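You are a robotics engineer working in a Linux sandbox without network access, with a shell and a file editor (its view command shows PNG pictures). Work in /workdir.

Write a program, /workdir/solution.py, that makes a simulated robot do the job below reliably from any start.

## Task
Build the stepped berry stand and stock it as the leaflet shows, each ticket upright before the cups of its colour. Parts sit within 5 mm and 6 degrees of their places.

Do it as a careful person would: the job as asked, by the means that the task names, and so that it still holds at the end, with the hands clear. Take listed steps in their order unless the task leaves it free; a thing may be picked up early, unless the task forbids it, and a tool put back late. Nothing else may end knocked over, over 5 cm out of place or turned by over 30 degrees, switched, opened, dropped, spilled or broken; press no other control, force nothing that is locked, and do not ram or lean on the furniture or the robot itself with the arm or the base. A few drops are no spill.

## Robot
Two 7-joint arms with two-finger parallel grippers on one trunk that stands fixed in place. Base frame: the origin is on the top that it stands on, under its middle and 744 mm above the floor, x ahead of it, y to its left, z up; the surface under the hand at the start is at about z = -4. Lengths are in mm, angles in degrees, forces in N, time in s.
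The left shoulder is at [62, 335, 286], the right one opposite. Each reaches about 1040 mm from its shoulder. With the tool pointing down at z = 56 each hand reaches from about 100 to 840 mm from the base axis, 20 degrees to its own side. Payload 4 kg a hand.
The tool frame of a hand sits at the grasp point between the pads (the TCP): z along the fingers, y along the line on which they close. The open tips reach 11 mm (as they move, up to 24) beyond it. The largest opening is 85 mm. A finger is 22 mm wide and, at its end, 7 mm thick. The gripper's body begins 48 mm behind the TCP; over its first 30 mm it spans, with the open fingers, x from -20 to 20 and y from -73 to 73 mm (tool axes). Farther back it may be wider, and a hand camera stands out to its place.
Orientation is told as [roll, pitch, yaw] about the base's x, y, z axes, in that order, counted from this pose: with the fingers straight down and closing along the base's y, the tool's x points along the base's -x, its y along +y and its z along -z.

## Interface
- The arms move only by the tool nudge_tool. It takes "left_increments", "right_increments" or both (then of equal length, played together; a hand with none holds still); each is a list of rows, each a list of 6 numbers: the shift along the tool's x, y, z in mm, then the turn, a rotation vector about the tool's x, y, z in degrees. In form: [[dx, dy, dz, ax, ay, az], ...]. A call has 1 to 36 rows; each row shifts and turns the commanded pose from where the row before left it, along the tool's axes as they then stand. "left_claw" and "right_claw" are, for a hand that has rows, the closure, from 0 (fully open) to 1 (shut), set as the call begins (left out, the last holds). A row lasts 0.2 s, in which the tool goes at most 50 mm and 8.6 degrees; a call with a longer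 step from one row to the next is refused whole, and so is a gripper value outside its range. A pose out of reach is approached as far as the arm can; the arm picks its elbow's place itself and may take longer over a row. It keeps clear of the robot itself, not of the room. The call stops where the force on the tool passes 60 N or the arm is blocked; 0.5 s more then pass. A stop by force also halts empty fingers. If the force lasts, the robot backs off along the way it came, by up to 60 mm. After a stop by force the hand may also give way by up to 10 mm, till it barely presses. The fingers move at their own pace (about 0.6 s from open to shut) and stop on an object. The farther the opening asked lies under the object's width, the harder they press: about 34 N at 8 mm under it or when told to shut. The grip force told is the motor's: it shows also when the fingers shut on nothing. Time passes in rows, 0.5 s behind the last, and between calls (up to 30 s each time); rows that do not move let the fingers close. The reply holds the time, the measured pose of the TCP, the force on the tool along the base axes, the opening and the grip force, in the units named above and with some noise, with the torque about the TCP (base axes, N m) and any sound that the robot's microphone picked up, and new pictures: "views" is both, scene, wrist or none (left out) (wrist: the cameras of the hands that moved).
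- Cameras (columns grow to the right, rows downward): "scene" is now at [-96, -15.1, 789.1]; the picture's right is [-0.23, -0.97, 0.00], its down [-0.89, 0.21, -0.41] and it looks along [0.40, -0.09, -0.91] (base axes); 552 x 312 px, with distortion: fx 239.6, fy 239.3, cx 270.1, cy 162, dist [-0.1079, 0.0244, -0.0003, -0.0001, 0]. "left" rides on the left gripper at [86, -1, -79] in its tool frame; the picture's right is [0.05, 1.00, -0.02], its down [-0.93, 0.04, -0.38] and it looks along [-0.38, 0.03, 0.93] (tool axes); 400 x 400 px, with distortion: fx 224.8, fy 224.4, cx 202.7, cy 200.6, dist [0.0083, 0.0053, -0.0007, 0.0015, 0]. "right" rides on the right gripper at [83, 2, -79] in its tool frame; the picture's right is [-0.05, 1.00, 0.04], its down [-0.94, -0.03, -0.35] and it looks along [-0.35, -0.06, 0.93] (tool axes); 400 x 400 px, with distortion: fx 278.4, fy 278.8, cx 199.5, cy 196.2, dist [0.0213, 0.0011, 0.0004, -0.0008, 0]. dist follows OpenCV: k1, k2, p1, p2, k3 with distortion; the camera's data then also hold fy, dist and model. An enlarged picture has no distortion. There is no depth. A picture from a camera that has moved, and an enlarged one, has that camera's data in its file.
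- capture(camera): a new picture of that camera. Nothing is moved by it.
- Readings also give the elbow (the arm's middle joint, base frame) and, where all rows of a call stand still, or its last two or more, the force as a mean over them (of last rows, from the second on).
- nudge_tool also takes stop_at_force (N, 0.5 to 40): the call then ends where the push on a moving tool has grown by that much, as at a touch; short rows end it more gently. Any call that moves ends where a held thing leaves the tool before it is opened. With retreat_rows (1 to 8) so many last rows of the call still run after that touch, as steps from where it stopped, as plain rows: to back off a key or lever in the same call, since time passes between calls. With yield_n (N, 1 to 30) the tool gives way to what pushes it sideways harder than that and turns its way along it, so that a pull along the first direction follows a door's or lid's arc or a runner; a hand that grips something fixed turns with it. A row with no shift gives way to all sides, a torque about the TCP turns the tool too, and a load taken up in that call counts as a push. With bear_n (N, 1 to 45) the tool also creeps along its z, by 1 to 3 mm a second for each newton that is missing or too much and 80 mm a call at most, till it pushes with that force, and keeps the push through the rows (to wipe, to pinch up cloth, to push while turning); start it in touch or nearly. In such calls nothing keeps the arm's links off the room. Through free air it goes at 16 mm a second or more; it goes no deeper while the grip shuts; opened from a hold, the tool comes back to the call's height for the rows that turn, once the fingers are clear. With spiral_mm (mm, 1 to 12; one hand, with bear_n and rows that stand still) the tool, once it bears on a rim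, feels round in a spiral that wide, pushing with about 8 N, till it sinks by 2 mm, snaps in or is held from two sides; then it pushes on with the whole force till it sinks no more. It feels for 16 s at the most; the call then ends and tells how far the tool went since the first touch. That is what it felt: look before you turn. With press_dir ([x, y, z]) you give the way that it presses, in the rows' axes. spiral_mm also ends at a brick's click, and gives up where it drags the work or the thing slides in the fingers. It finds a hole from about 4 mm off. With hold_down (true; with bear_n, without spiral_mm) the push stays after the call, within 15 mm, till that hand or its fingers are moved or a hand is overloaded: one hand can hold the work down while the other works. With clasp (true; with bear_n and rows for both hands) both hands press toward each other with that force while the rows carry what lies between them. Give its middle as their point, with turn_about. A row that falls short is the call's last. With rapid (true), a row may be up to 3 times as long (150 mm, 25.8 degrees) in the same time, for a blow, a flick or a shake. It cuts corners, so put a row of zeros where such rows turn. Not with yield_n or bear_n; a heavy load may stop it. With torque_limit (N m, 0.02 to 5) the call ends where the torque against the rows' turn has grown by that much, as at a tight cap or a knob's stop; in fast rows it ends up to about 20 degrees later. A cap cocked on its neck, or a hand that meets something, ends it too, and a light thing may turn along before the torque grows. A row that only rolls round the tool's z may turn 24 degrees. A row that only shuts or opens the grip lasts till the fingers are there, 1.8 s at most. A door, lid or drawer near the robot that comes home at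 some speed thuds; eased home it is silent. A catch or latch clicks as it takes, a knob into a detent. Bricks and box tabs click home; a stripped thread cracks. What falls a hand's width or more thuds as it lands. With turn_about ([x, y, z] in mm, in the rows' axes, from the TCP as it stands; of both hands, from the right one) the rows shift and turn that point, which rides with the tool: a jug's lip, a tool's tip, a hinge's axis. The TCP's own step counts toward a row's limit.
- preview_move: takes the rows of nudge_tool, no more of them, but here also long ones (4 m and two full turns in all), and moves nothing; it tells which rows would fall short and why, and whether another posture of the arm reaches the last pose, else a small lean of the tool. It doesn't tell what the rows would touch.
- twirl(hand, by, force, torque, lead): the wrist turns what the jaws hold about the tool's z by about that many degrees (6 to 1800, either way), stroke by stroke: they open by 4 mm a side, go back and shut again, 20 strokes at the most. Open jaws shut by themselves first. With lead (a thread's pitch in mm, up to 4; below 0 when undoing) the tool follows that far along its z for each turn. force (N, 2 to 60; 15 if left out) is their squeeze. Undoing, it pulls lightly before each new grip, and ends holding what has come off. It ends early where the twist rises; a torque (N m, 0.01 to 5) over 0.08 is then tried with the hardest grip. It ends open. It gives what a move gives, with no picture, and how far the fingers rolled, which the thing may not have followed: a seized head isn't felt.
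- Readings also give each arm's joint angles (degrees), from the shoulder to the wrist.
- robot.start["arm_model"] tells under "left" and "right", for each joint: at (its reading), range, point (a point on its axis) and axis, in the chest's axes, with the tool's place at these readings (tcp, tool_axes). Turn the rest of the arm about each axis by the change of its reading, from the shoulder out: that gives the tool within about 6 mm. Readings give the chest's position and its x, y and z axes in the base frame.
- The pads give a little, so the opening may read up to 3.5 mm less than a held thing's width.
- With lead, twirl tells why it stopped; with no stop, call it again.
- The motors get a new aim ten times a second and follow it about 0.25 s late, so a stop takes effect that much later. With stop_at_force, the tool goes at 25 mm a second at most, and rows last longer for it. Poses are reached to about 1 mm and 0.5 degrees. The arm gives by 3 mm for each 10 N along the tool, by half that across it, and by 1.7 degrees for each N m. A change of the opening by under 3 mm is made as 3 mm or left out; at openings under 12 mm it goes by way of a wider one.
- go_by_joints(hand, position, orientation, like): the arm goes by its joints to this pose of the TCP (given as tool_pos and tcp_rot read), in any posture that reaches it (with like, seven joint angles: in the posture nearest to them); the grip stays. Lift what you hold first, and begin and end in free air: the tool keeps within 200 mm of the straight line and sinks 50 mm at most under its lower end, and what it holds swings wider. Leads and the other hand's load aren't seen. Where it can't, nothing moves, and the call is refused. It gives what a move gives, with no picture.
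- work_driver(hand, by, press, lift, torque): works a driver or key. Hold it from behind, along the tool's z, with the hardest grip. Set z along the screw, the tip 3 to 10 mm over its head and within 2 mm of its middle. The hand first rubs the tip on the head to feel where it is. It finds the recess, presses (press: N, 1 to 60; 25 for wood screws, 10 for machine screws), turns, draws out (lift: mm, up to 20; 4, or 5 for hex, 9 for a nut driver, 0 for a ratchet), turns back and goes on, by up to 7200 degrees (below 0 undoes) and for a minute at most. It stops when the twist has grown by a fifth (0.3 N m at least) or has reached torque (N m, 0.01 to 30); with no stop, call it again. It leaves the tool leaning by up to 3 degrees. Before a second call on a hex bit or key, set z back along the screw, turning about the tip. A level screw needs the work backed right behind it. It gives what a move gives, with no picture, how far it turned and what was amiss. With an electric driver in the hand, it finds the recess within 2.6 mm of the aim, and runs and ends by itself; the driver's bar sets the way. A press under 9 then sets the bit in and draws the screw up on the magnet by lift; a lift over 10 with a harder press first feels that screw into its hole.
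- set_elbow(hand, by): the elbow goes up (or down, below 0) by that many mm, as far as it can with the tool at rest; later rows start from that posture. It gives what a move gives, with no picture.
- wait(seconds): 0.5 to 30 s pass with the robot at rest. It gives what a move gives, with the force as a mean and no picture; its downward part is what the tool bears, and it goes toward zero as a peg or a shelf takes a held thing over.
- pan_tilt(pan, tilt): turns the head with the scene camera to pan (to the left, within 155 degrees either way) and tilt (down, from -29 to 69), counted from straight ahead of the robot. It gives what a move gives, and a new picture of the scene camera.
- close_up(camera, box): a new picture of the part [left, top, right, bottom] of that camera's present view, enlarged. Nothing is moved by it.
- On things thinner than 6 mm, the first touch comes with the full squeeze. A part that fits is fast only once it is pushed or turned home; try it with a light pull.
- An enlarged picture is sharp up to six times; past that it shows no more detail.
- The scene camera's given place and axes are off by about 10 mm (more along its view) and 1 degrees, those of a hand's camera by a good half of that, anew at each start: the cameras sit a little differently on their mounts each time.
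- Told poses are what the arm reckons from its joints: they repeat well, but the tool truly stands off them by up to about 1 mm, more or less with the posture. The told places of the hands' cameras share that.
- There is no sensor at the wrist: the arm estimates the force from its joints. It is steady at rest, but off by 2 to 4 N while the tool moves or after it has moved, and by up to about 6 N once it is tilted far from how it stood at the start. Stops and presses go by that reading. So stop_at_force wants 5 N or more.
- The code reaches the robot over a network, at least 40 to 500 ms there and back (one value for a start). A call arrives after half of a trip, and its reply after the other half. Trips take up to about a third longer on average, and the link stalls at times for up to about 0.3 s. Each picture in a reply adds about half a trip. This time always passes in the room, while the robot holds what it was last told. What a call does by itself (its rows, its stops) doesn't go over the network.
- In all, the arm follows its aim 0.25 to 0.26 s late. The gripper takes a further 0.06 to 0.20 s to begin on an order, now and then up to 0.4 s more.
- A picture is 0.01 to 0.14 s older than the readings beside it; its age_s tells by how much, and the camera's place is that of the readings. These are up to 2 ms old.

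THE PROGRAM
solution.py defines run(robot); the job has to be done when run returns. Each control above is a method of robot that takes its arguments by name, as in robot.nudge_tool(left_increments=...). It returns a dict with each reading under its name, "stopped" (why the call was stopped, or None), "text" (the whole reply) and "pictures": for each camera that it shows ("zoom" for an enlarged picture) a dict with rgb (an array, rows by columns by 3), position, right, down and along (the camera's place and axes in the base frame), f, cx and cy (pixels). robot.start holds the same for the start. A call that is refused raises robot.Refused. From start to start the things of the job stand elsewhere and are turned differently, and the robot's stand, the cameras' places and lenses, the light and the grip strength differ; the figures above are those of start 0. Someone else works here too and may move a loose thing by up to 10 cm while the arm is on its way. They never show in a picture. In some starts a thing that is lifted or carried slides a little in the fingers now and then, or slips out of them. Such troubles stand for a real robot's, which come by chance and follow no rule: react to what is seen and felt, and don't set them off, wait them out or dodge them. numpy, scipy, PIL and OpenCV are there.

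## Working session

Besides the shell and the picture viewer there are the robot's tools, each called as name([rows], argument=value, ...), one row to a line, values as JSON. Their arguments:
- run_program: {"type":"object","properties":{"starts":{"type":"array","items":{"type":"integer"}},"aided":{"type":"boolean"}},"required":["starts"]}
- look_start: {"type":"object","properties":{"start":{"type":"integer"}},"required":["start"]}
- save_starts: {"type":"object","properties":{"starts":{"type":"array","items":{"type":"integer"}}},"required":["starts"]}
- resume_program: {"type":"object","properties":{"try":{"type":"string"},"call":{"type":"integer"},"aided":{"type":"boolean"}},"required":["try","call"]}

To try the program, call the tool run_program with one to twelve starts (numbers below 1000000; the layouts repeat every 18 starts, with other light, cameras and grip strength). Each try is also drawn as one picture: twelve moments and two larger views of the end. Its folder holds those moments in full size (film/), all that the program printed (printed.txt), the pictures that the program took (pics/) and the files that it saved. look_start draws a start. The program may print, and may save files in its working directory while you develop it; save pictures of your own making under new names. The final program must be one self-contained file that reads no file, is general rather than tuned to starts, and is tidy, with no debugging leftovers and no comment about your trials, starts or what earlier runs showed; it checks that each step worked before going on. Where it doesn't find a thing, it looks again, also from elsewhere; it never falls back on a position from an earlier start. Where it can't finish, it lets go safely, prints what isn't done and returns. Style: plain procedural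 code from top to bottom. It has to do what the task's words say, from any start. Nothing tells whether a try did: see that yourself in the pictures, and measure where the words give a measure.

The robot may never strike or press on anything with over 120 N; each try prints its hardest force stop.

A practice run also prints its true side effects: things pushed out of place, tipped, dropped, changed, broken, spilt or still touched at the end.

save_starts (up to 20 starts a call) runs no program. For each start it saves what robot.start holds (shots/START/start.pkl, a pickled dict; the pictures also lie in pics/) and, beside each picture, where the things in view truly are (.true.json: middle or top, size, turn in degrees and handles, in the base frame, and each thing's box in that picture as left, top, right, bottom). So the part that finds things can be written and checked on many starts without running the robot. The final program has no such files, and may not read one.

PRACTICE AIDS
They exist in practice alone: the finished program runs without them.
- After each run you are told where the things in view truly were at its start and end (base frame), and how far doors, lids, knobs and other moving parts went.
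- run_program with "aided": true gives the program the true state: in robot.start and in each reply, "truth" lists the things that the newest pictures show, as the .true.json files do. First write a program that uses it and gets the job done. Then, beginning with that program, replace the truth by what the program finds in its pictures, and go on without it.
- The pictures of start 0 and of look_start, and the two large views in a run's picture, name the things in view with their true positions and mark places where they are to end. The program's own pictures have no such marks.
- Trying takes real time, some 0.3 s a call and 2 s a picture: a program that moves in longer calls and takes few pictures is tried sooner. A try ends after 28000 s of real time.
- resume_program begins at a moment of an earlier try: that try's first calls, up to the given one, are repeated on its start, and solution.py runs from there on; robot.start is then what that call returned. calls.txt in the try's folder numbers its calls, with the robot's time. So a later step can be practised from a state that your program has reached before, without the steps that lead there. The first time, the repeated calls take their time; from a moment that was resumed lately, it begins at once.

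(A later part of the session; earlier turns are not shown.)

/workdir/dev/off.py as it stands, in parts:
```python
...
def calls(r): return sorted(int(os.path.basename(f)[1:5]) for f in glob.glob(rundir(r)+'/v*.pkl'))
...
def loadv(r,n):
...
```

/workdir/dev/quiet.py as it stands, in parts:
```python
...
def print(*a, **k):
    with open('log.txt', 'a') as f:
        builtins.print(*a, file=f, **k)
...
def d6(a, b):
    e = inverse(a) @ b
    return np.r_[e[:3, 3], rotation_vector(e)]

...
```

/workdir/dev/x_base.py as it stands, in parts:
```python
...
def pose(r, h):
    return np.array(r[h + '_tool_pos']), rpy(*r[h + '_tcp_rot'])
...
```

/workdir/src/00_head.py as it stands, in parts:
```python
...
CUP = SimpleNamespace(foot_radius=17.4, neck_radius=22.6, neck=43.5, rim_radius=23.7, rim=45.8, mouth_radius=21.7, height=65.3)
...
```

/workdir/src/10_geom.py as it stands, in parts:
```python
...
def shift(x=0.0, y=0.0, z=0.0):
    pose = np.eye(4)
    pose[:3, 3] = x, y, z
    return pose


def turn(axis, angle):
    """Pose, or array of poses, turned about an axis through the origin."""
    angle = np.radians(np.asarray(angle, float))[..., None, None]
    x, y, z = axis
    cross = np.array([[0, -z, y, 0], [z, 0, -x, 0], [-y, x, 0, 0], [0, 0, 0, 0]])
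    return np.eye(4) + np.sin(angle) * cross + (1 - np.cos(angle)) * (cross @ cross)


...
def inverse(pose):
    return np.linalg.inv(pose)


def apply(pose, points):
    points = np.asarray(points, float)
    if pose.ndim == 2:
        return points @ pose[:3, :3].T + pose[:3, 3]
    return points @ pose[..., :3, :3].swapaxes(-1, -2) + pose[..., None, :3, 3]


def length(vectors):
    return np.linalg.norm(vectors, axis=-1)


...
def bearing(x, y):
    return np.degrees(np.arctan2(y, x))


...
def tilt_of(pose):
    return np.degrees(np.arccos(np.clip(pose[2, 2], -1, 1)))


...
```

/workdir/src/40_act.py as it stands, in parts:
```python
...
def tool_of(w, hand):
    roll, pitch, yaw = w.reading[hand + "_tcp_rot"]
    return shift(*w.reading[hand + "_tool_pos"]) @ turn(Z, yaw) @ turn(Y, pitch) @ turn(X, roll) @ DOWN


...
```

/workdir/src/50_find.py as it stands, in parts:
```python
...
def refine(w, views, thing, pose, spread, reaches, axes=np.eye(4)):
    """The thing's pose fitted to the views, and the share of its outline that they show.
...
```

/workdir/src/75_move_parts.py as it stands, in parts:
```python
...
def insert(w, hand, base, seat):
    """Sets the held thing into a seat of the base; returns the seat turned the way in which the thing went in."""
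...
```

run_program(starts=[79,3,73,1], aided=true)

```text
start 79: the program ran to its end; ended at 496 s after 182 calls; force stops 0; side effects: the hand isn't clear of bs cranberry0; picture: runs/042_start79/film.png
truly, at the start (base frame, mm): grooved plinth middle [368.0, -36.0, 8.0], turned -97.0 degrees; stepped side middle [561.0, 278.0, 58.0], turned 63.0 degrees; stepped side middle [608.0, 254.0, 58.0], turned 63.0 degrees; cup tread middle [201.0, 293.0, -3.0], turned 81.0 degrees; cup tread middle [319.0, 358.0, -3.0], turned -102.0 degrees; cup tread middle [445.0, 294.0, -3.0], turned -105.0 degrees; cranberry cup middle [177.0, -87.0, 26.0], turned 75.0 degrees; cranberry cup middle [353.0, -294.0, 26.0], turned -91.0 degrees; cranberry cup middle [265.0, -329.0, 26.0], turned 169.0 degrees; cranberry ticket middle [439.0, -354.0, 16.0], turned -99.0 degrees; blueberry cup middle [531.0, -307.0, 26.0], turned 112.0 degrees; blueberry cup middle [609.0, -430.0, 26.0], turned 5.0 degrees; blueberry cup middle [174.0, -217.0, 26.0], turned 99.0 degrees; blueberry ticket middle [427.0, -433.0, 16.0], turned 81.0 degrees; gooseberry cup middle [147.0, 110.0, 26.0], turned -50.0 degrees; gooseberry cup middle [154.0, -368.0, 26.0], turned 163.0 degrees
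truly, at the end (base frame, mm): grooved plinth middle [368.0, -36.0, 8.0], turned -97.0 degrees; stepped side middle [561.0, 278.0, 58.0], turned 63.0 degrees; stepped side middle [608.0, 254.0, 58.0], turned 63.0 degrees; cup tread middle [201.0, 293.0, -3.0], turned 81.0 degrees; cup tread middle [319.0, 358.0, -3.0], turned -102.0 degrees; cup tread middle [445.0, 294.0, -3.0], turned -105.0 degrees; cranberry cup middle [177.0, -86.0, 26.0], turned 73.0 degrees; cranberry cup middle [351.0, -293.0, 26.0], turned -93.0 degrees; cranberry cup middle [267.0, -329.0, 26.0], turned 163.0 degrees; cranberry ticket middle [439.0, -354.0, 16.0], turned -99.0 degrees; blueberry cup middle [533.0, -307.0, 26.0], turned 107.0 degrees; blueberry cup middle [611.0, -430.0, 26.0], turned 10.0 degrees; blueberry cup middle [176.0, -221.0, 26.0], turned 98.0 degrees; blueberry ticket middle [427.0, -433.0, 16.0], turned 81.0 degrees; gooseberry cup middle [146.0, 111.0, 26.0], turned -53.0 degrees; gooseberry cup middle [154.0, -368.0, 26.0], turned 163.0 degrees

start 3: the program ran to its end; ended at 439 s after 181 calls; force stops 0; side effects: bs cranberry1 broken; bs blueberry1 broken; the hand isn't clear of bs gooseberry0; picture: runs/042_start3/film.png
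truly, at the start (base frame, mm): grooved plinth middle [305.0, -252.0, 14.0], turned 178.0 degrees; stepped side middle [532.0, 79.0, 63.0], turned 77.0 degrees; stepped side middle [585.0, 67.0, 63.0], turned 77.0 degrees; cup tread middle [174.0, 109.0, 2.0], turned 84.0 degrees; cup tread middle [314.0, 65.0, 2.0], turned -95.0 degrees; cup tread middle [421.0, 105.0, 2.0], turned -92.0 degrees; cranberry cup middle [-36.0, -458.0, 31.0], turned 92.0 degrees; cranberry cup middle [88.0, -450.0, 31.0], turned -148.0 degrees; cranberry cup middle [312.0, -590.0, 31.0], turned -139.0 degrees; cranberry ticket middle [399.0, -539.0, 21.0], turned -98.0 degrees; blueberry cup middle [372.0, -736.0, 31.0], turned 28.0 degrees; blueberry cup middle [84.0, -595.0, 31.0], turned -106.0 degrees; blueberry cup middle [531.0, -567.0, 31.0], turned -6.0 degrees; blueberry ticket middle [410.0, -461.0, 21.0], turned 82.0 degrees; gooseberry cup middle [219.0, -526.0, 31.0], turned 14.0 degrees; gooseberry cup middle [341.0, -461.0, 31.0], turned 49.0 degrees
truly, at the end (base frame, mm): grooved plinth middle [305.0, -252.0, 14.0], turned 178.0 degrees; stepped side middle [532.0, 79.0, 63.0], turned 77.0 degrees; stepped side middle [585.0, 67.0, 63.0], turned 77.0 degrees; cup tread middle [174.0, 109.0, 2.0], turned 84.0 degrees; cup tread middle [314.0, 65.0, 2.0], turned -95.0 degrees; cup tread middle [421.0, 105.0, 2.0], turned -92.0 degrees; cranberry cup middle [-36.0, -458.0, 31.0], turned 92.0 degrees; cranberry cup middle [84.0, -442.0, 31.0], turned -152.0 degrees; cranberry cup middle [313.0, -587.0, 31.0], turned -138.0 degrees; cranberry ticket middle [399.0, -539.0, 21.0], turned -98.0 degrees; blueberry cup middle [87.0, -595.0, 31.0], turned -101.0 degrees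; blueberry cup middle [532.0, -567.0, 31.0], turned -6.0 degrees; blueberry ticket middle [410.0, -461.0, 21.0], turned 82.0 degrees; gooseberry cup middle [218.0, -528.0, 31.0], turned 17.0 degrees; gooseberry cup middle [340.0, -462.0, 31.0], turned 53.0 degrees; gooseberry cup middle [238.0, -452.0, 31.0], turned -3.0 degrees

start 73: the program ran to its end; ended at 453 s after 200 calls; force stops 0; side effects: the hand isn't clear of bs cranberry2; picture: runs/042_start73/film.png
truly, at the start (base frame, mm): grooved plinth middle [323.0, -140.0, 7.0], turned 13.0 degrees; stepped side middle [459.0, 112.0, 51.0], turned 94.0 degrees; stepped side middle [506.0, 116.0, 51.0], turned 94.0 degrees; cup tread middle [131.0, 145.0, -3.0], turned -84.0 degrees; cup tread middle [270.0, 125.0, -3.0], turned -66.0 degrees; cup tread middle [366.0, 202.0, -3.0], turned -78.0 degrees; cranberry cup middle [541.0, -188.0, 22.0], turned 81.0 degrees; cranberry cup middle [433.0, -444.0, 22.0], turned 171.0 degrees; cranberry cup middle [228.0, -596.0, 22.0], turned -173.0 degrees; cranberry ticket middle [536.0, -380.0, 14.0], turned -85.0 degrees; blueberry cup middle [272.0, -333.0, 22.0], turned 169.0 degrees; blueberry cup middle [320.0, -533.0, 22.0], turned -99.0 degrees; blueberry cup middle [625.0, -427.0, 22.0], turned 10.0 degrees; blueberry ticket middle [530.0, -310.0, 14.0], turned 95.0 degrees; gooseberry cup middle [442.0, -379.0, 22.0], turned -29.0 degrees; gooseberry cup middle [282.0, -401.0, 22.0], turned 88.0 degrees
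truly, at the end (base frame, mm): grooved plinth middle [323.0, -140.0, 7.0], turned 13.0 degrees; stepped side middle [459.0, 112.0, 51.0], turned 94.0 degrees; stepped side middle [506.0, 116.0, 51.0], turned 94.0 degrees; cup tread middle [131.0, 145.0, -3.0], turned -84.0 degrees; cup tread middle [270.0, 125.0, -3.0], turned -66.0 degrees; cup tread middle [366.0, 202.0, -3.0], turned -78.0 degrees; cranberry cup middle [543.0, -188.0, 22.0], turned 79.0 degrees; cranberry cup middle [433.0, -444.0, 22.0], turned 174.0 degrees; cranberry cup middle [230.0, -597.0, 22.0], turned -177.0 degrees; cranberry ticket middle [536.0, -380.0, 14.0], turned -85.0 degrees; blueberry cup middle [273.0, -333.0, 22.0], turned 163.0 degrees; blueberry cup middle [319.0, -533.0, 22.0], turned -102.0 degrees; blueberry cup middle [623.0, -424.0, 22.0], turned 15.0 degrees; blueberry ticket middle [530.0, -310.0, 14.0], turned 95.0 degrees; gooseberry cup middle [444.0, -381.0, 22.0], turned -37.0 degrees; gooseberry cup middle [281.0, -401.0, 22.0], turned 87.0 degrees

start 1: the program ran to its end; ended at 407 s after 180 calls; force stops 0; side effects: bs cranberry0 broken; the hand isn't clear of bs cranberry2; picture: runs/042_start1/film.png
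truly, at the start (base frame, mm): grooved plinth middle [323.0, -140.0, 7.0], turned 13.0 degrees; stepped side middle [459.0, 112.0, 51.0], turned 94.0 degrees; stepped side middle [506.0, 116.0, 51.0], turned 94.0 degrees; cup tread middle [131.0, 145.0, -3.0], turned -84.0 degrees; cup tread middle [270.0, 125.0, -3.0], turned -66.0 degrees; cup tread middle [366.0, 202.0, -3.0], turned -78.0 degrees; cranberry cup middle [541.0, -188.0, 22.0], turned 81.0 degrees; cranberry cup middle [433.0, -444.0, 22.0], turned 171.0 degrees; cranberry cup middle [228.0, -596.0, 22.0], turned -173.0 degrees; cranberry ticket middle [536.0, -380.0, 14.0], turned -85.0 degrees; blueberry cup middle [272.0, -333.0, 22.0], turned 169.0 degrees; blueberry cup middle [320.0, -533.0, 22.0], turned -99.0 degrees; blueberry cup middle [625.0, -427.0, 22.0], turned 10.0 degrees; blueberry ticket middle [530.0, -310.0, 14.0], turned 95.0 degrees; gooseberry cup middle [442.0, -379.0, 22.0], turned -29.0 degrees; gooseberry cup middle [282.0, -401.0, 22.0], turned 88.0 degrees
truly, at the end (base frame, mm): grooved plinth middle [323.0, -140.0, 7.0], turned 13.0 degrees; stepped side middle [459.0, 112.0, 51.0], turned 94.0 degrees; stepped side middle [506.0, 116.0, 51.0], turned 94.0 degrees; cup tread middle [131.0, 145.0, -3.0], turned -84.0 degrees; cup tread middle [270.0, 125.0, -3.0], turned -66.0 degrees; cup tread middle [366.0, 202.0, -3.0], turned -78.0 degrees; cranberry cup middle [546.0, -186.0, 22.0], turned 77.0 degrees; cranberry cup middle [435.0, -445.0, 22.0], turned 172.0 degrees; cranberry cup middle [231.0, -599.0, 22.0], turned -178.0 degrees; cranberry ticket middle [536.0, -380.0, 14.0], turned -85.0 degrees; blueberry cup middle [275.0, -334.0, 22.0], turned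 164.0 degrees; blueberry cup middle [358.0, -467.0, 22.0], turned -98.0 degrees; blueberry cup middle [625.0, -427.0, 22.0], turned 15.0 degrees; blueberry ticket middle [530.0, -310.0, 14.0], turned 95.0 degrees; gooseberry cup middle [445.0, -382.0, 22.0], turned -37.0 degrees; gooseberry cup middle [283.0, -403.0, 22.0], turned 88.0 degrees
```

```bash
cd /workdir && cat runs/042_start*/log.txt | grep -v "as was asked" | sed 's/  */ /g' | cut -c1-200
```

```text
020_start1 1.0 70.6
b r 0 20 | 4.5: left 18 3.7/5.3 F2! moved 1 lift 11 tilt 1 f 5.4 5.1 | 5.5: left 19 4.9/7.1 F1! moved 1 lift 11 tilt 0 f 6.1 6.4
r r 24 20 | 4.5: left 4 3.7/2.6 F6 moved 0 lift 9 tilt 0 f 1.8 2.1 | 5.5: left 3 4.9/3.1 F6 moved 1 lift 10 tilt 0 f 2.1 2.3
g r 36 15 | 4.5: left 2 3.7/3.0 F5 moved 1 lift 10 tilt 0 f 2.5 2.3 | 5.5: left 1 5.3/1.9 F5 moved 2 lift 11 tilt 0 f 1.5 0.7
b r 48 11 moved
r r 12 20 | 4.5: left 5 3.7/3.5 F7 moved 1 lift 8 tilt 0 f 2.5 2.9 | 5.5: left 3 5.3/1.9 F4 moved 3 lift 10 tilt 1 f 1.4 1.4
g r 0 13 | 4.5: left 3 3.7/4.8 F7 moved 1 lift 8 tilt 0 f 3.4 3.1 | 5.5: left 3 4.9/3.9 F8 moved 3 lift 8 tilt 0 f 3.3 3.5
b r 58 13 | 4.5: left -1 4.5/0.3 F-2 moved 2 lift 12 tilt 0 f 0.1 0.2 | 5.5: left 2 5.3/1.5 F-2 moved 2 lift 11 tilt 0 f 0.9 0.9
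r r 36 20 | 4.5: left 2 4.1/4.6 F7 moved 3 lift 9 tilt 0 f 3.4 3.0 | 5.5: left 2 5.3/1.6 F3 moved 1 lift 11 tilt 0 f 1.1 0.9
020_start3 0.2 52.6
r r 0 20 | 4.5: left 21 3.0/9.6 F0! moved 1 lift 12 tilt 0 f 9.5 10.1 | 5.5: left 28 3.7/7.9 F0! moved 0 lift 12 tilt 0 f 7.2 6.8
g r 24 20 | 4.5: left 19 2.5/8.8 F-3! moved 1 lift 13 tilt 0 f 8.6 9.4 | 5.5: left 25 3.7/9.3 F-0! moved 1 lift 12 tilt 0 f 9.6 9.5
b r 36 15 | 4.5: left 14 3.0/9.8 F-1! moved 2 lift 13 tilt 1 f 9.9 10.4 | 5.5: left 24 4.2/7.3 F-0! moved 1 lift 12 tilt 0 f 7.0 7.8
g r 48 11 moved
b r 12 20 | 4.5: left 20 2.5/9.2 F2! moved 1 lift 11 tilt 1 f 9.4 9.0 | 5.5: left 28 3.7/7.1 F1! moved 0 lift 11 tilt 0 f 7.0 7.1
b r 0 13 | 4.5: left 11 2.5/9.1 F1! moved 0 lift 12 tilt 0 f 9.4 8.9 | 5.5: left 20 9.7/38.2 F7! moved 2 lift 0 tilt 0 f 0.0 0.0
r r 58 13 | 4.5: left 17 4.7/0.3 F-2! moved 2 lift 0 tilt 0 f 0.1 0.1 | 5.5: left -1 5.4/1.0 F3 moved 0 lift 8 tilt 12 f 1.6 0.8
g r 36 20 | 4.5: left 4 3.5/6.1 F10 moved 2 lift 8 tilt 0 f 5.4 5.3 | 5.5: left 30 4.2/6.6 F-3! moved 1 lift 13 tilt 0 f 7.2 7.0
035_start73 0.2 22.1
b r 0 20 | 4.5: left 19 2.6/4.2 F4! moved 1 lift 11 tilt 0 f 4.2 3.4 | 5.5: left 19 3.0/7.0 F2! moved 1 lift 11 tilt 0 f 6.8 7.1
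r r 24 20 | 4.5: left -0 2.6/3.4 F5 moved 1 lift 11 tilt 0 f 3.6 3.7 | 5.5: left 2 3.0/7.4 F8 moved 0 lift 9 tilt 1 f 7.0 6.4
g r 36 15 | 4.5: left 1 2.6/4.5 F5 moved 0 lift 11 tilt 0 f 4.0 4.3 | 5.5: left 1 3.0/6.5 F6 moved 1 lift 10 tilt 0 f 6.7 5.8
b r 48 11 | 4.5: left 0 2.6/4.3 F4 moved 0 lift 11 tilt 0 f 3.7 3.7 | 5.5: left 2 3.0/6.3 F6 moved 0 lift 10 tilt 0 f 6.6 5.8
r r 12 20 | 4.5: left 3 2.2/5.9 F5 moved 0 lift 9 tilt 0 f 5.5 4.9 | 5.5: left 4 2.6/7.1 F6 moved 1 lift 9 tilt 0 f 6.9 6.2
g r 0 13 | 4.5: left 2 2.2/6.8 F6 moved 1 lift 10 tilt 0 f 6.3 6.4 | 5.5: left 2 3.4/6.1 F6 moved 1 lift 10 tilt 0 f 6.3 6.4
b r 58 13 | 4.5: left 2 2.6/4.4 F4 moved 1 lift 11 tilt 0 f 4.1 4.3 | 5.5: left 1 3.0/6.2 F5 moved 0 lift 11 tilt 0 f 6.3 5.8
r r 36 20 | 4.5: left 3 2.6/5.1 F5 moved 0 lift 10 tilt 0 f 5.7 5.3 | 5.5: left 2 3.0/7.1 F6 moved 0 lift 10 tilt 0 f 6.9 6.4
035_start79 0.8 73.2
b r 0 20 | 4.5: left 1 4.0/1.5 F1 moved 1 lift 11 tilt 0 f 1.1 0.7 | 5.5: left 1 4.8/2.4 F2 moved 0 lift 11 tilt 0 f 1.8 2.0
r r 24 20 | 4.5: left -1 4.0/1.6 F2 moved 1 lift 4 tilt 13 f 1.5 1.0 | 5.5: left 1 5.3/0.5 F2 moved 1 lift 3 tilt 12 f 0.4 0.4
g r 36 15 moved
b r 48 11 | 4.5: left 0 4.0/2.9 F2 moved 1 lift 11 tilt 0 f 2.0 1.8 | 5.5: left 2 5.3/1.2 F2 moved 1 lift 1 tilt 7 f 2.0 0.4
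g r 12 20 | 4.5: left -0 4.0/1.8 F1 moved 0 lift 11 tilt 0 f 1.9 1.8 | 5.5: left 3 4.8/3.4 F2 moved 1 lift 10 tilt 0 f 2.6 3.1
r l 0 13 | 4.5: left 3 4.5/3.8 F3 moved 1 lift 9 tilt 0 f 2.9 2.6 | 5.5: left 3 4.8/4.9 F6 moved 1 lift 8 tilt 0 f 3.8 3.8
b l 58 13 | 4.5: left 2 3.7/3.1 F4 moved 1 lift 10 tilt 0 f 2.7 2.3 | 5.5: left 4 4.8/5.3 F4 moved 2 lift 8 tilt 0 f 4.7 4.5
r l 36 20 | 4.5: left 1 4.0/2.2 F3 moved 1 lift 8 tilt 13 f 1.1 1.5 | 5.5: left 1 4.8/2.9 F4 moved 0 lift 10 tilt 0 f 2.2 2.2
```

```bash
cd /workdir && sed -n 1,118p src/30_see.py
```

```text
# ---------------------------------------------------------------- fitting shapes to pictures

def lens(view, correction):
    """Matrix from the base frame to pixels; the correction is shift, turn and change of focal length in percent."""
    focal = view.focal * (1 + correction[6] / 100)
    inner = np.array([[focal, 0, view.middle[0], 0], [0, focal, view.middle[1], 0], [0, 0, 1, 0], [0, 0, 0, 1]])
    return inner @ inverse(view.pose @ twist(correction))


def lens_of(w, view):
    return lens(view, w.correction[view.camera])


def eye_of(w, view):
    return (view.pose @ twist(w.correction[view.camera]))[:3, 3]


def project(matrix, points):
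    seen = apply(matrix, points)
    return seen[..., :2] / np.maximum(seen[..., 2:], 1e-3) - 1e6 * (seen[..., 2:] < 10)


def on_level(w, view, pixels, level):
    """Where the rays through pixels meet a level plane."""
    pixels, eye = np.asarray(pixels, float), eye_of(w, view)
    rays = apply(inverse(lens_of(w, view)), np.concatenate([pixels, np.ones_like(pixels[..., :1])], -1)) - eye
    return eye + rays * (level - eye[2]) / np.minimum(rays[..., 2:], -1e-3)


def in_picture(view, pixels, border=3):
    return ((pixels > border) & (pixels < np.array(view.image.shape[1::-1]) - 1 - border)).all(-1)


def sample(image, pixels):
    flat = np.clip(pixels, -9, 9999).astype(np.float32).reshape(-1, 2)
    padded = np.resize(flat, (len(flat) // 1024 + 1, 1024, 2))
    values = cv2.remap(image, padded, None, cv2.INTER_LINEAR, borderMode=cv2.BORDER_REPLICATE)
    return values.reshape(-1, *image.shape[2:])[:len(flat)].reshape(*pixels.shape[:-1], *image.shape[2:])


def hidden(points, eye, blocks, margin):
    """Which points have a block between them and the eye."""
    behind = np.zeros(len(points), bool)
    for first in range(0, len(points) * bool(len(blocks)), 2000):
        start = within_blocks(points[first:first + 2000], blocks)
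        way = within_blocks(eye, blocks) - start + 1e-9
        half = blocks[:, 12:15] + blocks[:, 15:] + margin
        a, b = (-half - start) / way, (half - start) / way
        behind[first:first + 2000] = (np.maximum(np.minimum(a, b).max(-1), 0) < np.minimum(np.maximum(a, b).min(-1), 0.9)).any(-1)
    return behind


def visible_edges(w, view, thing, pose):
    """The thing's edge samples that the view should show: its outline, or that of its face where a thin part lies flat."""
    eye, placed = eye_of(w, view), sized(pose, w.scale)
    own_eye = apply(inverse(placed), eye)
    along, inner, outer = np.einsum("ni,nji->jn", unit(own_eye - thing.edges[:, :3]), thing.edges[:, 3:12].reshape(-1, 3, 3))
    outline = np.abs(thing.edges[:, 7]) > 0.99 if lies_flat(thing, pose) else outer <= 0
    edges = thing.edges[outline & (inner > 0) & (np.abs(along) < 0.96) & (thing.edges[:, 2] >= thing.sunk)]
    edges = edges[in_picture(view, project(lens_of(w, view) @ placed, edges[:, :3]))]
    points = apply(placed, edges[:, :3])
    return edges[~(hidden(edges[:, :3], own_eye, thing.core, -0.15) | hidden(points, eye, view.robot, 1.5)
                   | hidden(points, eye, part_blocks(w, [thing]), -0.3))]


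def edge_pixels(matrix, edges):
    """Pixels of edge samples and the directions from them into their faces."""
    pixels = project(matrix, edges[:, :3])
    along = unit(project(matrix, edges[:, :3] + 0.2 * edges[:, 3:6]) - pixels)
    return pixels, along[..., ::-1] * [1, -1]


def find_steps(view, pixels, inward, tints, reach):
    """Offset and strength of the colour step nearest to each expected edge point."""
    offsets = np.arange(-reach - 3, reach + 3.01, 0.5)
    sideways = inward[:, None, None, ::-1] * [1, -1] * np.array([-1.5, -0.5, 0.5, 1.5])[:, None]
    colours = sample(view.image, pixels[:, None, None] + inward[:, None, None] * offsets[:, None, None] + sideways).mean(2)
    slope = ndimage.gaussian_filter1d((colours * tints[:, None]).sum(-1), 1.8, axis=1, order=1) * 2
    slope /= colours.mean((1, 2))[:, None] + 15
    before, middle, after = slope[:, 4:-6], slope[:, 5:-5], slope[:, 6:-4]
    peaks = np.where((middle >= before) & (middle > after), np.maximum(middle, 0), 0)
    best = np.arange(len(pixels)), np.argmax(peaks / (1 + (offsets[5:-5] / reach) ** 2), 1)
    fine = 0.25 * (after[best] - before[best]) / np.maximum(2 * middle[best] - before[best] - after[best], 1e-9)
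    return offsets[5:-5][best[1]] + np.clip(fine, -0.25, 0.25), peaks[best]


def fit(sights, matrices, spread, reaches, guess=0.0):
    """Finds the unknowns that lay edge samples on the pictures' edges.

    sights pairs views with samples, matrices(unknowns) gives each pair's projection and spread says how far
    the unknowns may stray from zero. Returns them, their uncertainty and the share of samples found per pair.
    """
    spread = np.asarray(spread, float)
    values = guess + np.zeros(len(spread))
    for reach in reaches:
        found, weights = [], []
        for (view, edges), matrix in zip(sights, matrices(values)):
            pixels, inward = edge_pixels(matrix, edges)
            offset, strength = find_steps(view, pixels, inward, edges[:, 12:], reach)
            found.append((edges[:, :3], pixels + inward * offset[:, None], inward))
            weights.append(np.clip((strength - 0.008) / 0.05, 0, 1))
        weights = np.concatenate(weights)

        def misses(unknowns):
            return np.concatenate([((project(matrix, points) - pixels) * inward).sum(1)
                                   for (points, pixels, inward), matrix in zip(found, matrices(unknowns))])

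        miss = misses(values)
        rates = np.stack([misses(values + 0.001 * step) - miss for step in np.diag(spread)], 1) / 0.001
        for tolerance in reach * np.array([0.8, 0.5, 0.3, 0.25]):
            weighted = rates.T * (weights / (1 + (miss / tolerance) ** 2) ** 2 / (3 * tolerance) ** 2)
            doubt = np.linalg.inv(weighted @ rates + np.eye(len(spread)))
            step = -doubt @ (weighted @ miss + values / spread)
            values, miss = values + step * spread, miss + rates @ step
    good = np.split((np.abs(miss) < 1.2) & (weights > 0.1), np.cumsum([len(edges) for _, edges in sights])[:-1])
    return values, np.sqrt(np.diag(doubt)) * spread, np.array([hits.mean() for hits in good])
```

```bash
cd /workdir && grep -n "^def " src/20_shapes.py src/50_find.py src/25_clear.py | cut -d: -f3- | tr '\n' ' '; echo; sed -n '/^def cup_shape/,/^def [a-z]/p;/^def new_thing/,/^def tip_reach/p' src/20_shapes.py; sed -n '/^def moved_edges/,/^$/p' src/20_shapes.py
```

```text
def block(low, high, rounding=0.0): def rod(a, b, radius): def moved(blocks, pose, scale=1.0): def within_blocks(points, blocks): def oblong(x, y, z, size_x, size_y): def circle(x, y, z, radius, count=32): def edge(a, b, inner, outer, tint, spacing): def moved_edges(edges, pose, scale=1.0): def solid_edges(low, high, tint, spacing, parts="low high wall"): def ring_edges(ring, tint, spacing): def plinth_shape(): def side_shape(): def tread_shape(): def ticket_shape(tint): def slot_shape(): def cup_shape(tint): def leaflet_shape(): def new_thing(kind, pose=None, colour=None): def sized(pose, scale): def middle_of(w, thing, pose): def heights(w, thing, pose): def resting(w, thing, turned): def lies_flat(thing, pose): def likenesses(thing): def misfit(thing, pose, target): def tip_reach(opening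): def hand_blocks(opening): def arm_blocks(w, hand): def mast_blocks(): def grid(low, high, step, level): def open_to(w, view, points): def table_colour(w, view): def balanced(w, view): def pixels_per_mm(w, view): def paint_map(w, view, paint): def outline_scores(matrix, eye, image, edges, places, reach): def search(w, view, thing, places, turns, step, count, least): def refine(w, views, thing, pose, spread, reaches, axes=np.eye(4)): def painted(w, view, thing, pose): def settle(w, views, thing, start, spread, axes=np.eye(4)): def best_match(w, views, thing, starts, spread): def locate(w, view, thing, spread, axes=np.eye(4)): def find_and_size(w, view, thing, low, high, turns): def table_edge(w, view, frame, outward, across, sense): def find_room(w, view): def free_places(w, view, step, around): def search_steps(thing): def find_upright(w, view, thing, around=None): def unexplained(w, view, paint): def fallen_poses(w, view, thing, around, tilts, levels): def match_fallen(w, views, thing, around): def lettering_up(w, view, ticket, pose): def find_missing(w, view): def beads(blocks, size): def clearance(points, radii, blocks): def swollen(blocks, by): def other_hand(hand): def part_blocks(w, skip): def surroundings(w, skip=()): def own_column(w, hand): def hand_room(w, hand, tools, balls, skip=()): def limb_room(w, hand, joints, skip=()): 
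def cup_shape(tint):
    c = CUP
    collar = circle(0, 0, c.neck, c.rim_radius, 48)
    edges = [solid_edges(circle(0, 0, 0, c.foot_radius), circle(0, 0, c.neck, c.neck_radius), tint, 3, "low wall"),
             solid_edges(collar, circle(0, 0, c.rim, c.rim_radius, 48), BRIGHT, 8, "low high"),
             ring_edges(circle(0, 0, c.rim, c.mouth_radius, 48), -BRIGHT, 8)]
    spots = np.vstack([circle(0, 0, z, radius, 8) for z, radius in ((2, 15), (25, 18), (49, 18), (58, 9))])
    return np.vstack(edges), np.array([block([-14, -14, c.rim], [14, 14, 0.93 * c.height])]), spots


def leaflet_shape():
def new_thing(kind, pose=None, colour=None):
    """A thing has edges to fit, spots that show its paint, a core that hides its own edges and blocks to keep clear of."""
    shape, paint = {"plinth": (plinth_shape, "wood"), "side": (side_shape, "white"), "tread": (tread_shape, "wood"),
                    "ticket": (ticket_shape, colour), "cup": (cup_shape, colour), "slot": (slot_shape, "wood"),
                    "leaflet": (leaflet_shape, "white")}[kind]
    edges, core, spots = shape(COLOURS[colour]) if colour else shape()
    blocks = np.array([rod(8 * Z, (CUP.rim + 1) * Z, CUP.rim_radius)]) if kind == "cup" else core
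    return SimpleNamespace(kind=kind, colour=colour, name=f"{colour or ''} {kind}".strip(), pose=pose, edges=edges,
                           spots=spots, paint=paint, core=core, blocks=blocks, seat=None, rack=None, last_seen=None,
                           misses=dict.fromkeys(HANDS, 0), sunk=RACK.depth * (kind in ("side", "ticket")))


def sized(pose, scale):
    return pose @ np.diag([scale, scale, scale, 1.0])


def middle_of(w, thing, pose):
    return apply(sized(pose, w.scale), thing.spots.mean(0))


def heights(w, thing, pose):
    """The levels of the thing's lowest and highest point."""
    return np.percentile(apply(sized(pose, w.scale), thing.edges[:, :3])[:, 2], [0, 100])


def resting(w, thing, turned):
    """Pose in which the thing, so turned, rests on the level zero with its middle over the origin."""
    return shift(*-middle_of(w, thing, turned)[:2], -heights(w, thing, turned)[0]) @ turned


def lies_flat(thing, pose):
    return thing.kind in THIN and abs(pose[2, 1]) > 0.8


def likenesses(thing):
    """Turns that leave the thing looking the same."""
    return turn(Z, {"cup": np.arange(0, 360, 10), "tread": [0, 180], "ticket": [0, 180]}.get(thing.kind, [0]))


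def misfit(thing, pose, target):
    """Distance and angle of a thing from the target, its likenesses allowed for."""
    distance, angle = min(gap(pose, target @ likeness) for likeness in likenesses(thing))
    return distance, tilt_of(inverse(target) @ pose) if thing.kind == "cup" else angle


# ---------------------------------------------------------------- shape of the robot

def tip_reach(opening):
def moved_edges(edges, pose, scale=1.0):
    directions = edges[:, 3:12].reshape(-1, 3) @ pose[:3, :3].T
    return np.c_[apply(pose, edges[:, :3] * scale), directions.reshape(-1, 9), edges[:, 12:]]
```

```bash
cd /workdir && sed -n '/^def refine/,/^def find_and_size/p' src/50_find.py; grep -n "^inverse\|^def inverse\|^def gap\|^def twist\|^def between" -A3 src/10_geom.py | cut -d- -f2- | cut -c1-150; cat > /tmp/a.py <<'EOF'
import sys;sys.path.insert(0,'/workdir/dev')
from off import *
ims=[]
for r in ('042_start79','042_start73'):
    for n in calls(r)[::2]:
        w,v=loadv(r,n); tool=tool_of(w,v.camera)
        cup=min((t for t in w.things if t.kind=='cup'),key=lambda t:length(t.pose[:3,3]-tool[:3,3]))
        o=[]
        for q,b in ((1,1),(w.reading[v.camera+'_width']/(2*w.scale*CUP.rim_radius),1),(w.reading[v.camera+'_width']/(2*w.scale*CUP.rim_radius),1.03)):
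            base=shift(*cup.pose[:3,3])@turn(Z,bearing(*tool[:2,1])-90)
            sq=np.diag([b,q,1,1])
            p,s=refine(w,[v],cup,base@sq,[2.5,2.5,.3,.1,.1,.01],[6,4,3,2,2])
            p=p@inverse(sq)
            o.append('%s %.2f y%.1f'%(S.d6(base,p)[:2],s,apply(inverse(tool)@p,45*Z)[1]))
        print(r[9:],n,round(180-tilt_of(tool)),' | '.join(o))
EOF
python3 /tmp/a.py
```

```text
def refine(w, views, thing, pose, spread, reaches, axes=np.eye(4)):
    """The thing's pose fitted to the views, and the share of its outline that they show.

    The spread holds the leeway along and about the given axes.
    """
    support = 0.0
    for stage in (reaches[:-1], reaches[-2:]):
        sights = [(view, edges) for view in views if len(edges := visible_edges(w, view, thing, pose)) > 11]
        if not sights:
            return pose, 0.0
        middle = shift(*middle_of(w, thing, pose)) @ axes
        before = np.array([lens_of(w, view) @ middle for view, _ in sights])
        after = sized(inverse(middle) @ pose, w.scale)
        values, _, shares = fit(sights, lambda v: before @ twist(v) @ after, spread, stage)
        pose = middle @ twist(values) @ inverse(middle) @ pose
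        support = np.average(shares, weights=[len(edges) for _, edges in sights])
    return pose, support


def painted(w, view, thing, pose):
    """Share of the thing's spots that show its paint."""
    spots = apply(sized(pose, w.scale), thing.spots)
    spots = spots[open_to(w, view, spots)]
    return (sample(paint_map(w, view, thing.paint), project(lens_of(w, view), spots)).sum() + 0.7) / (len(spots) + 1)


def settle(w, views, thing, start, spread, axes=np.eye(4)):
    reach = int(np.clip(max(spread[:2]) * views[0].focal / length(eye_of(w, views[0]) - start[:3, 3]), 4, 12))
    return refine(w, views, thing, start, spread, [reach, reach] + [reach, 7, 5] * (spread is ANYHOW) + [3, 2, 2], axes)


def best_match(w, views, thing, starts, spread):
    """The best of the fits from several starting poses, and the trust that its outline and paint deserve."""
    fits = [settle(w, views, thing, start, spread) for start in starts]
    fits = [(pose, support * min(1.0, painted(w, views[0], thing, pose) / 0.65) - 0.08 * (tilt_of(pose) > 110)) for pose, support in fits]
    return max(fits, key=lambda pair: pair[1], default=(None, 0.0))


def locate(w, view, thing, spread, axes=np.eye(4)):
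    """Pose and support of a thing that stands within a few spreads of where it is expected."""
    middle = shift(*middle_of(w, thing, thing.pose)) @ axes
    axis = np.argmax(spread[3:])
    angles = np.linspace(-3, 3, 6 * int(np.ceil(spread[3 + axis] / 4)) + 1) * spread[3 + axis]
    turns = middle @ turn(np.eye(3)[axis], angles) @ inverse(middle) @ thing.pose
    steps = [np.arange(-round(1.5 * reach), round(1.5 * reach) + 1) * 2.5 * (reach > 1) for reach in spread[:3]]
    places = np.unique(np.stack(np.meshgrid(*steps), -1).reshape(-1, 3), axis=0) @ axes[:3, :3].T
    expected = refine(w, [view], thing, thing.pose, spread, [4, 3, 2, 2], axes)
    starts = [thing.pose] + search(w, view, thing, places, turns, 2.5, 3, 0.0)
    best = max((settle(w, [view], thing, start, spread, axes) for start in starts), key=lambda pair: pair[1])
    return best if best[1] > expected[1] + 0.06 else expected


def find_and_size(w, view, thing, low, high, turns):
17:def twist(values):
    """Pose from a shift and a rotation vector."""
    pose = shift(*values[:3])
    pose[:3, :3] = cv2.Rodrigues(np.radians(np.asarray(values[3:6], float)))[0]
-
28:def inverse(pose):
    return np.linalg.inv(pose)


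-
63:def gap(a, b):
    """Distance and angle between two poses."""
    return length(a[:3, 3] - b[:3, 3]), length(rotation_vector(inverse(a) @ b))

-
68:def between(a, b, share):
    pose = a @ twist(np.r_[0, 0, 0, rotation_vector(inverse(a) @ b) * share])
    pose[:3, 3] += (b[:3, 3] - a[:3, 3]) * share
    return pose
79 9 0 [-1.09  0.07] 0.43 y-0.5 | [-1.21  0.44] 0.26 y-0.2 | [-2.61  0.48] 0.63 y-0.1
79 34 24 [0.98 0.6 ] 0.81 y-0.4 | [ 0.07 -0.37] 0.59 y-1.4 | [ 0.62 -0.47] 0.58 y-1.5
79 64 48 [-0.18  0.97] 0.67 y-2.0 | [-0.6   1.83] 0.83 y-1.1 | [0.17 1.6 ] 0.75 y-1.3
79 89 12 [ 0.93 -0.36] 0.74 y-0.3 | [0.39 0.14] 0.55 y0.2 | [1.15 0.51] 0.59 y0.5
79 115 0 [ 0.14 -0.26] 0.66 y0.1 | [-1.13 -0.02] 0.71 y0.3 | [-1.07  0.01] 0.62 y0.4
79 140 58 [ 0.42 -0.7 ] 0.71 y-0.1 | [0.26 0.14] 0.86 y0.7 | [0.92 0.22] 0.90 y0.8
79 165 36 [0.18 0.46] 0.30 y1.0 | [-1.08 -0.33] 0.58 y0.2 | [-1.22 -0.38] 0.66 y0.2
73 9 0 [-0.43 -0.66] 0.81 y-0.1 | [-0.65 -0.19] 0.65 y0.4 | [-0.12 -0.05] 0.59 y0.5
73 34 24 [-0.5  -0.74] 0.88 y-0.1 | [-1.1  -0.03] 0.69 y0.6 | [-0.76  0.01] 0.69 y0.6
73 59 36 [-0.31 -0.01] 0.81 y-0.3 | [-2.02  0.51] 0.88 y0.3 | [-1.67  0.7 ] 0.83 y0.5
73 83 48 [0.04 0.43] 0.68 y-0.8 | [-0.41  1.29] 0.89 y0.1 | [-0.44  1.33] 0.93 y0.1
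73 108 12 [-0.2   0.45] 0.90 y0.2 | [-0.42  0.22] 0.73 y-0.0 | [-0.03  0.23] 0.70 y-0.0
73 133 0 [-0.26  2.06] 0.81 y-0.2 | [-0.68  2.06] 0.84 y-0.2 | [-0.23  2.09] 0.91 y-0.1
73 158 58 [-1.02 -1.24] 1.00 y-0.1 | [-1.16 -1.05] 0.91 y0.0 | [-0.55 -0.9 ] 0.86 y0.2
73 183 36 [0.7  0.61] 0.88 y0.2 | [-0.14  0.23] 0.91 y-0.2 | [0.23 0.22] 0.91 y-0.2
```

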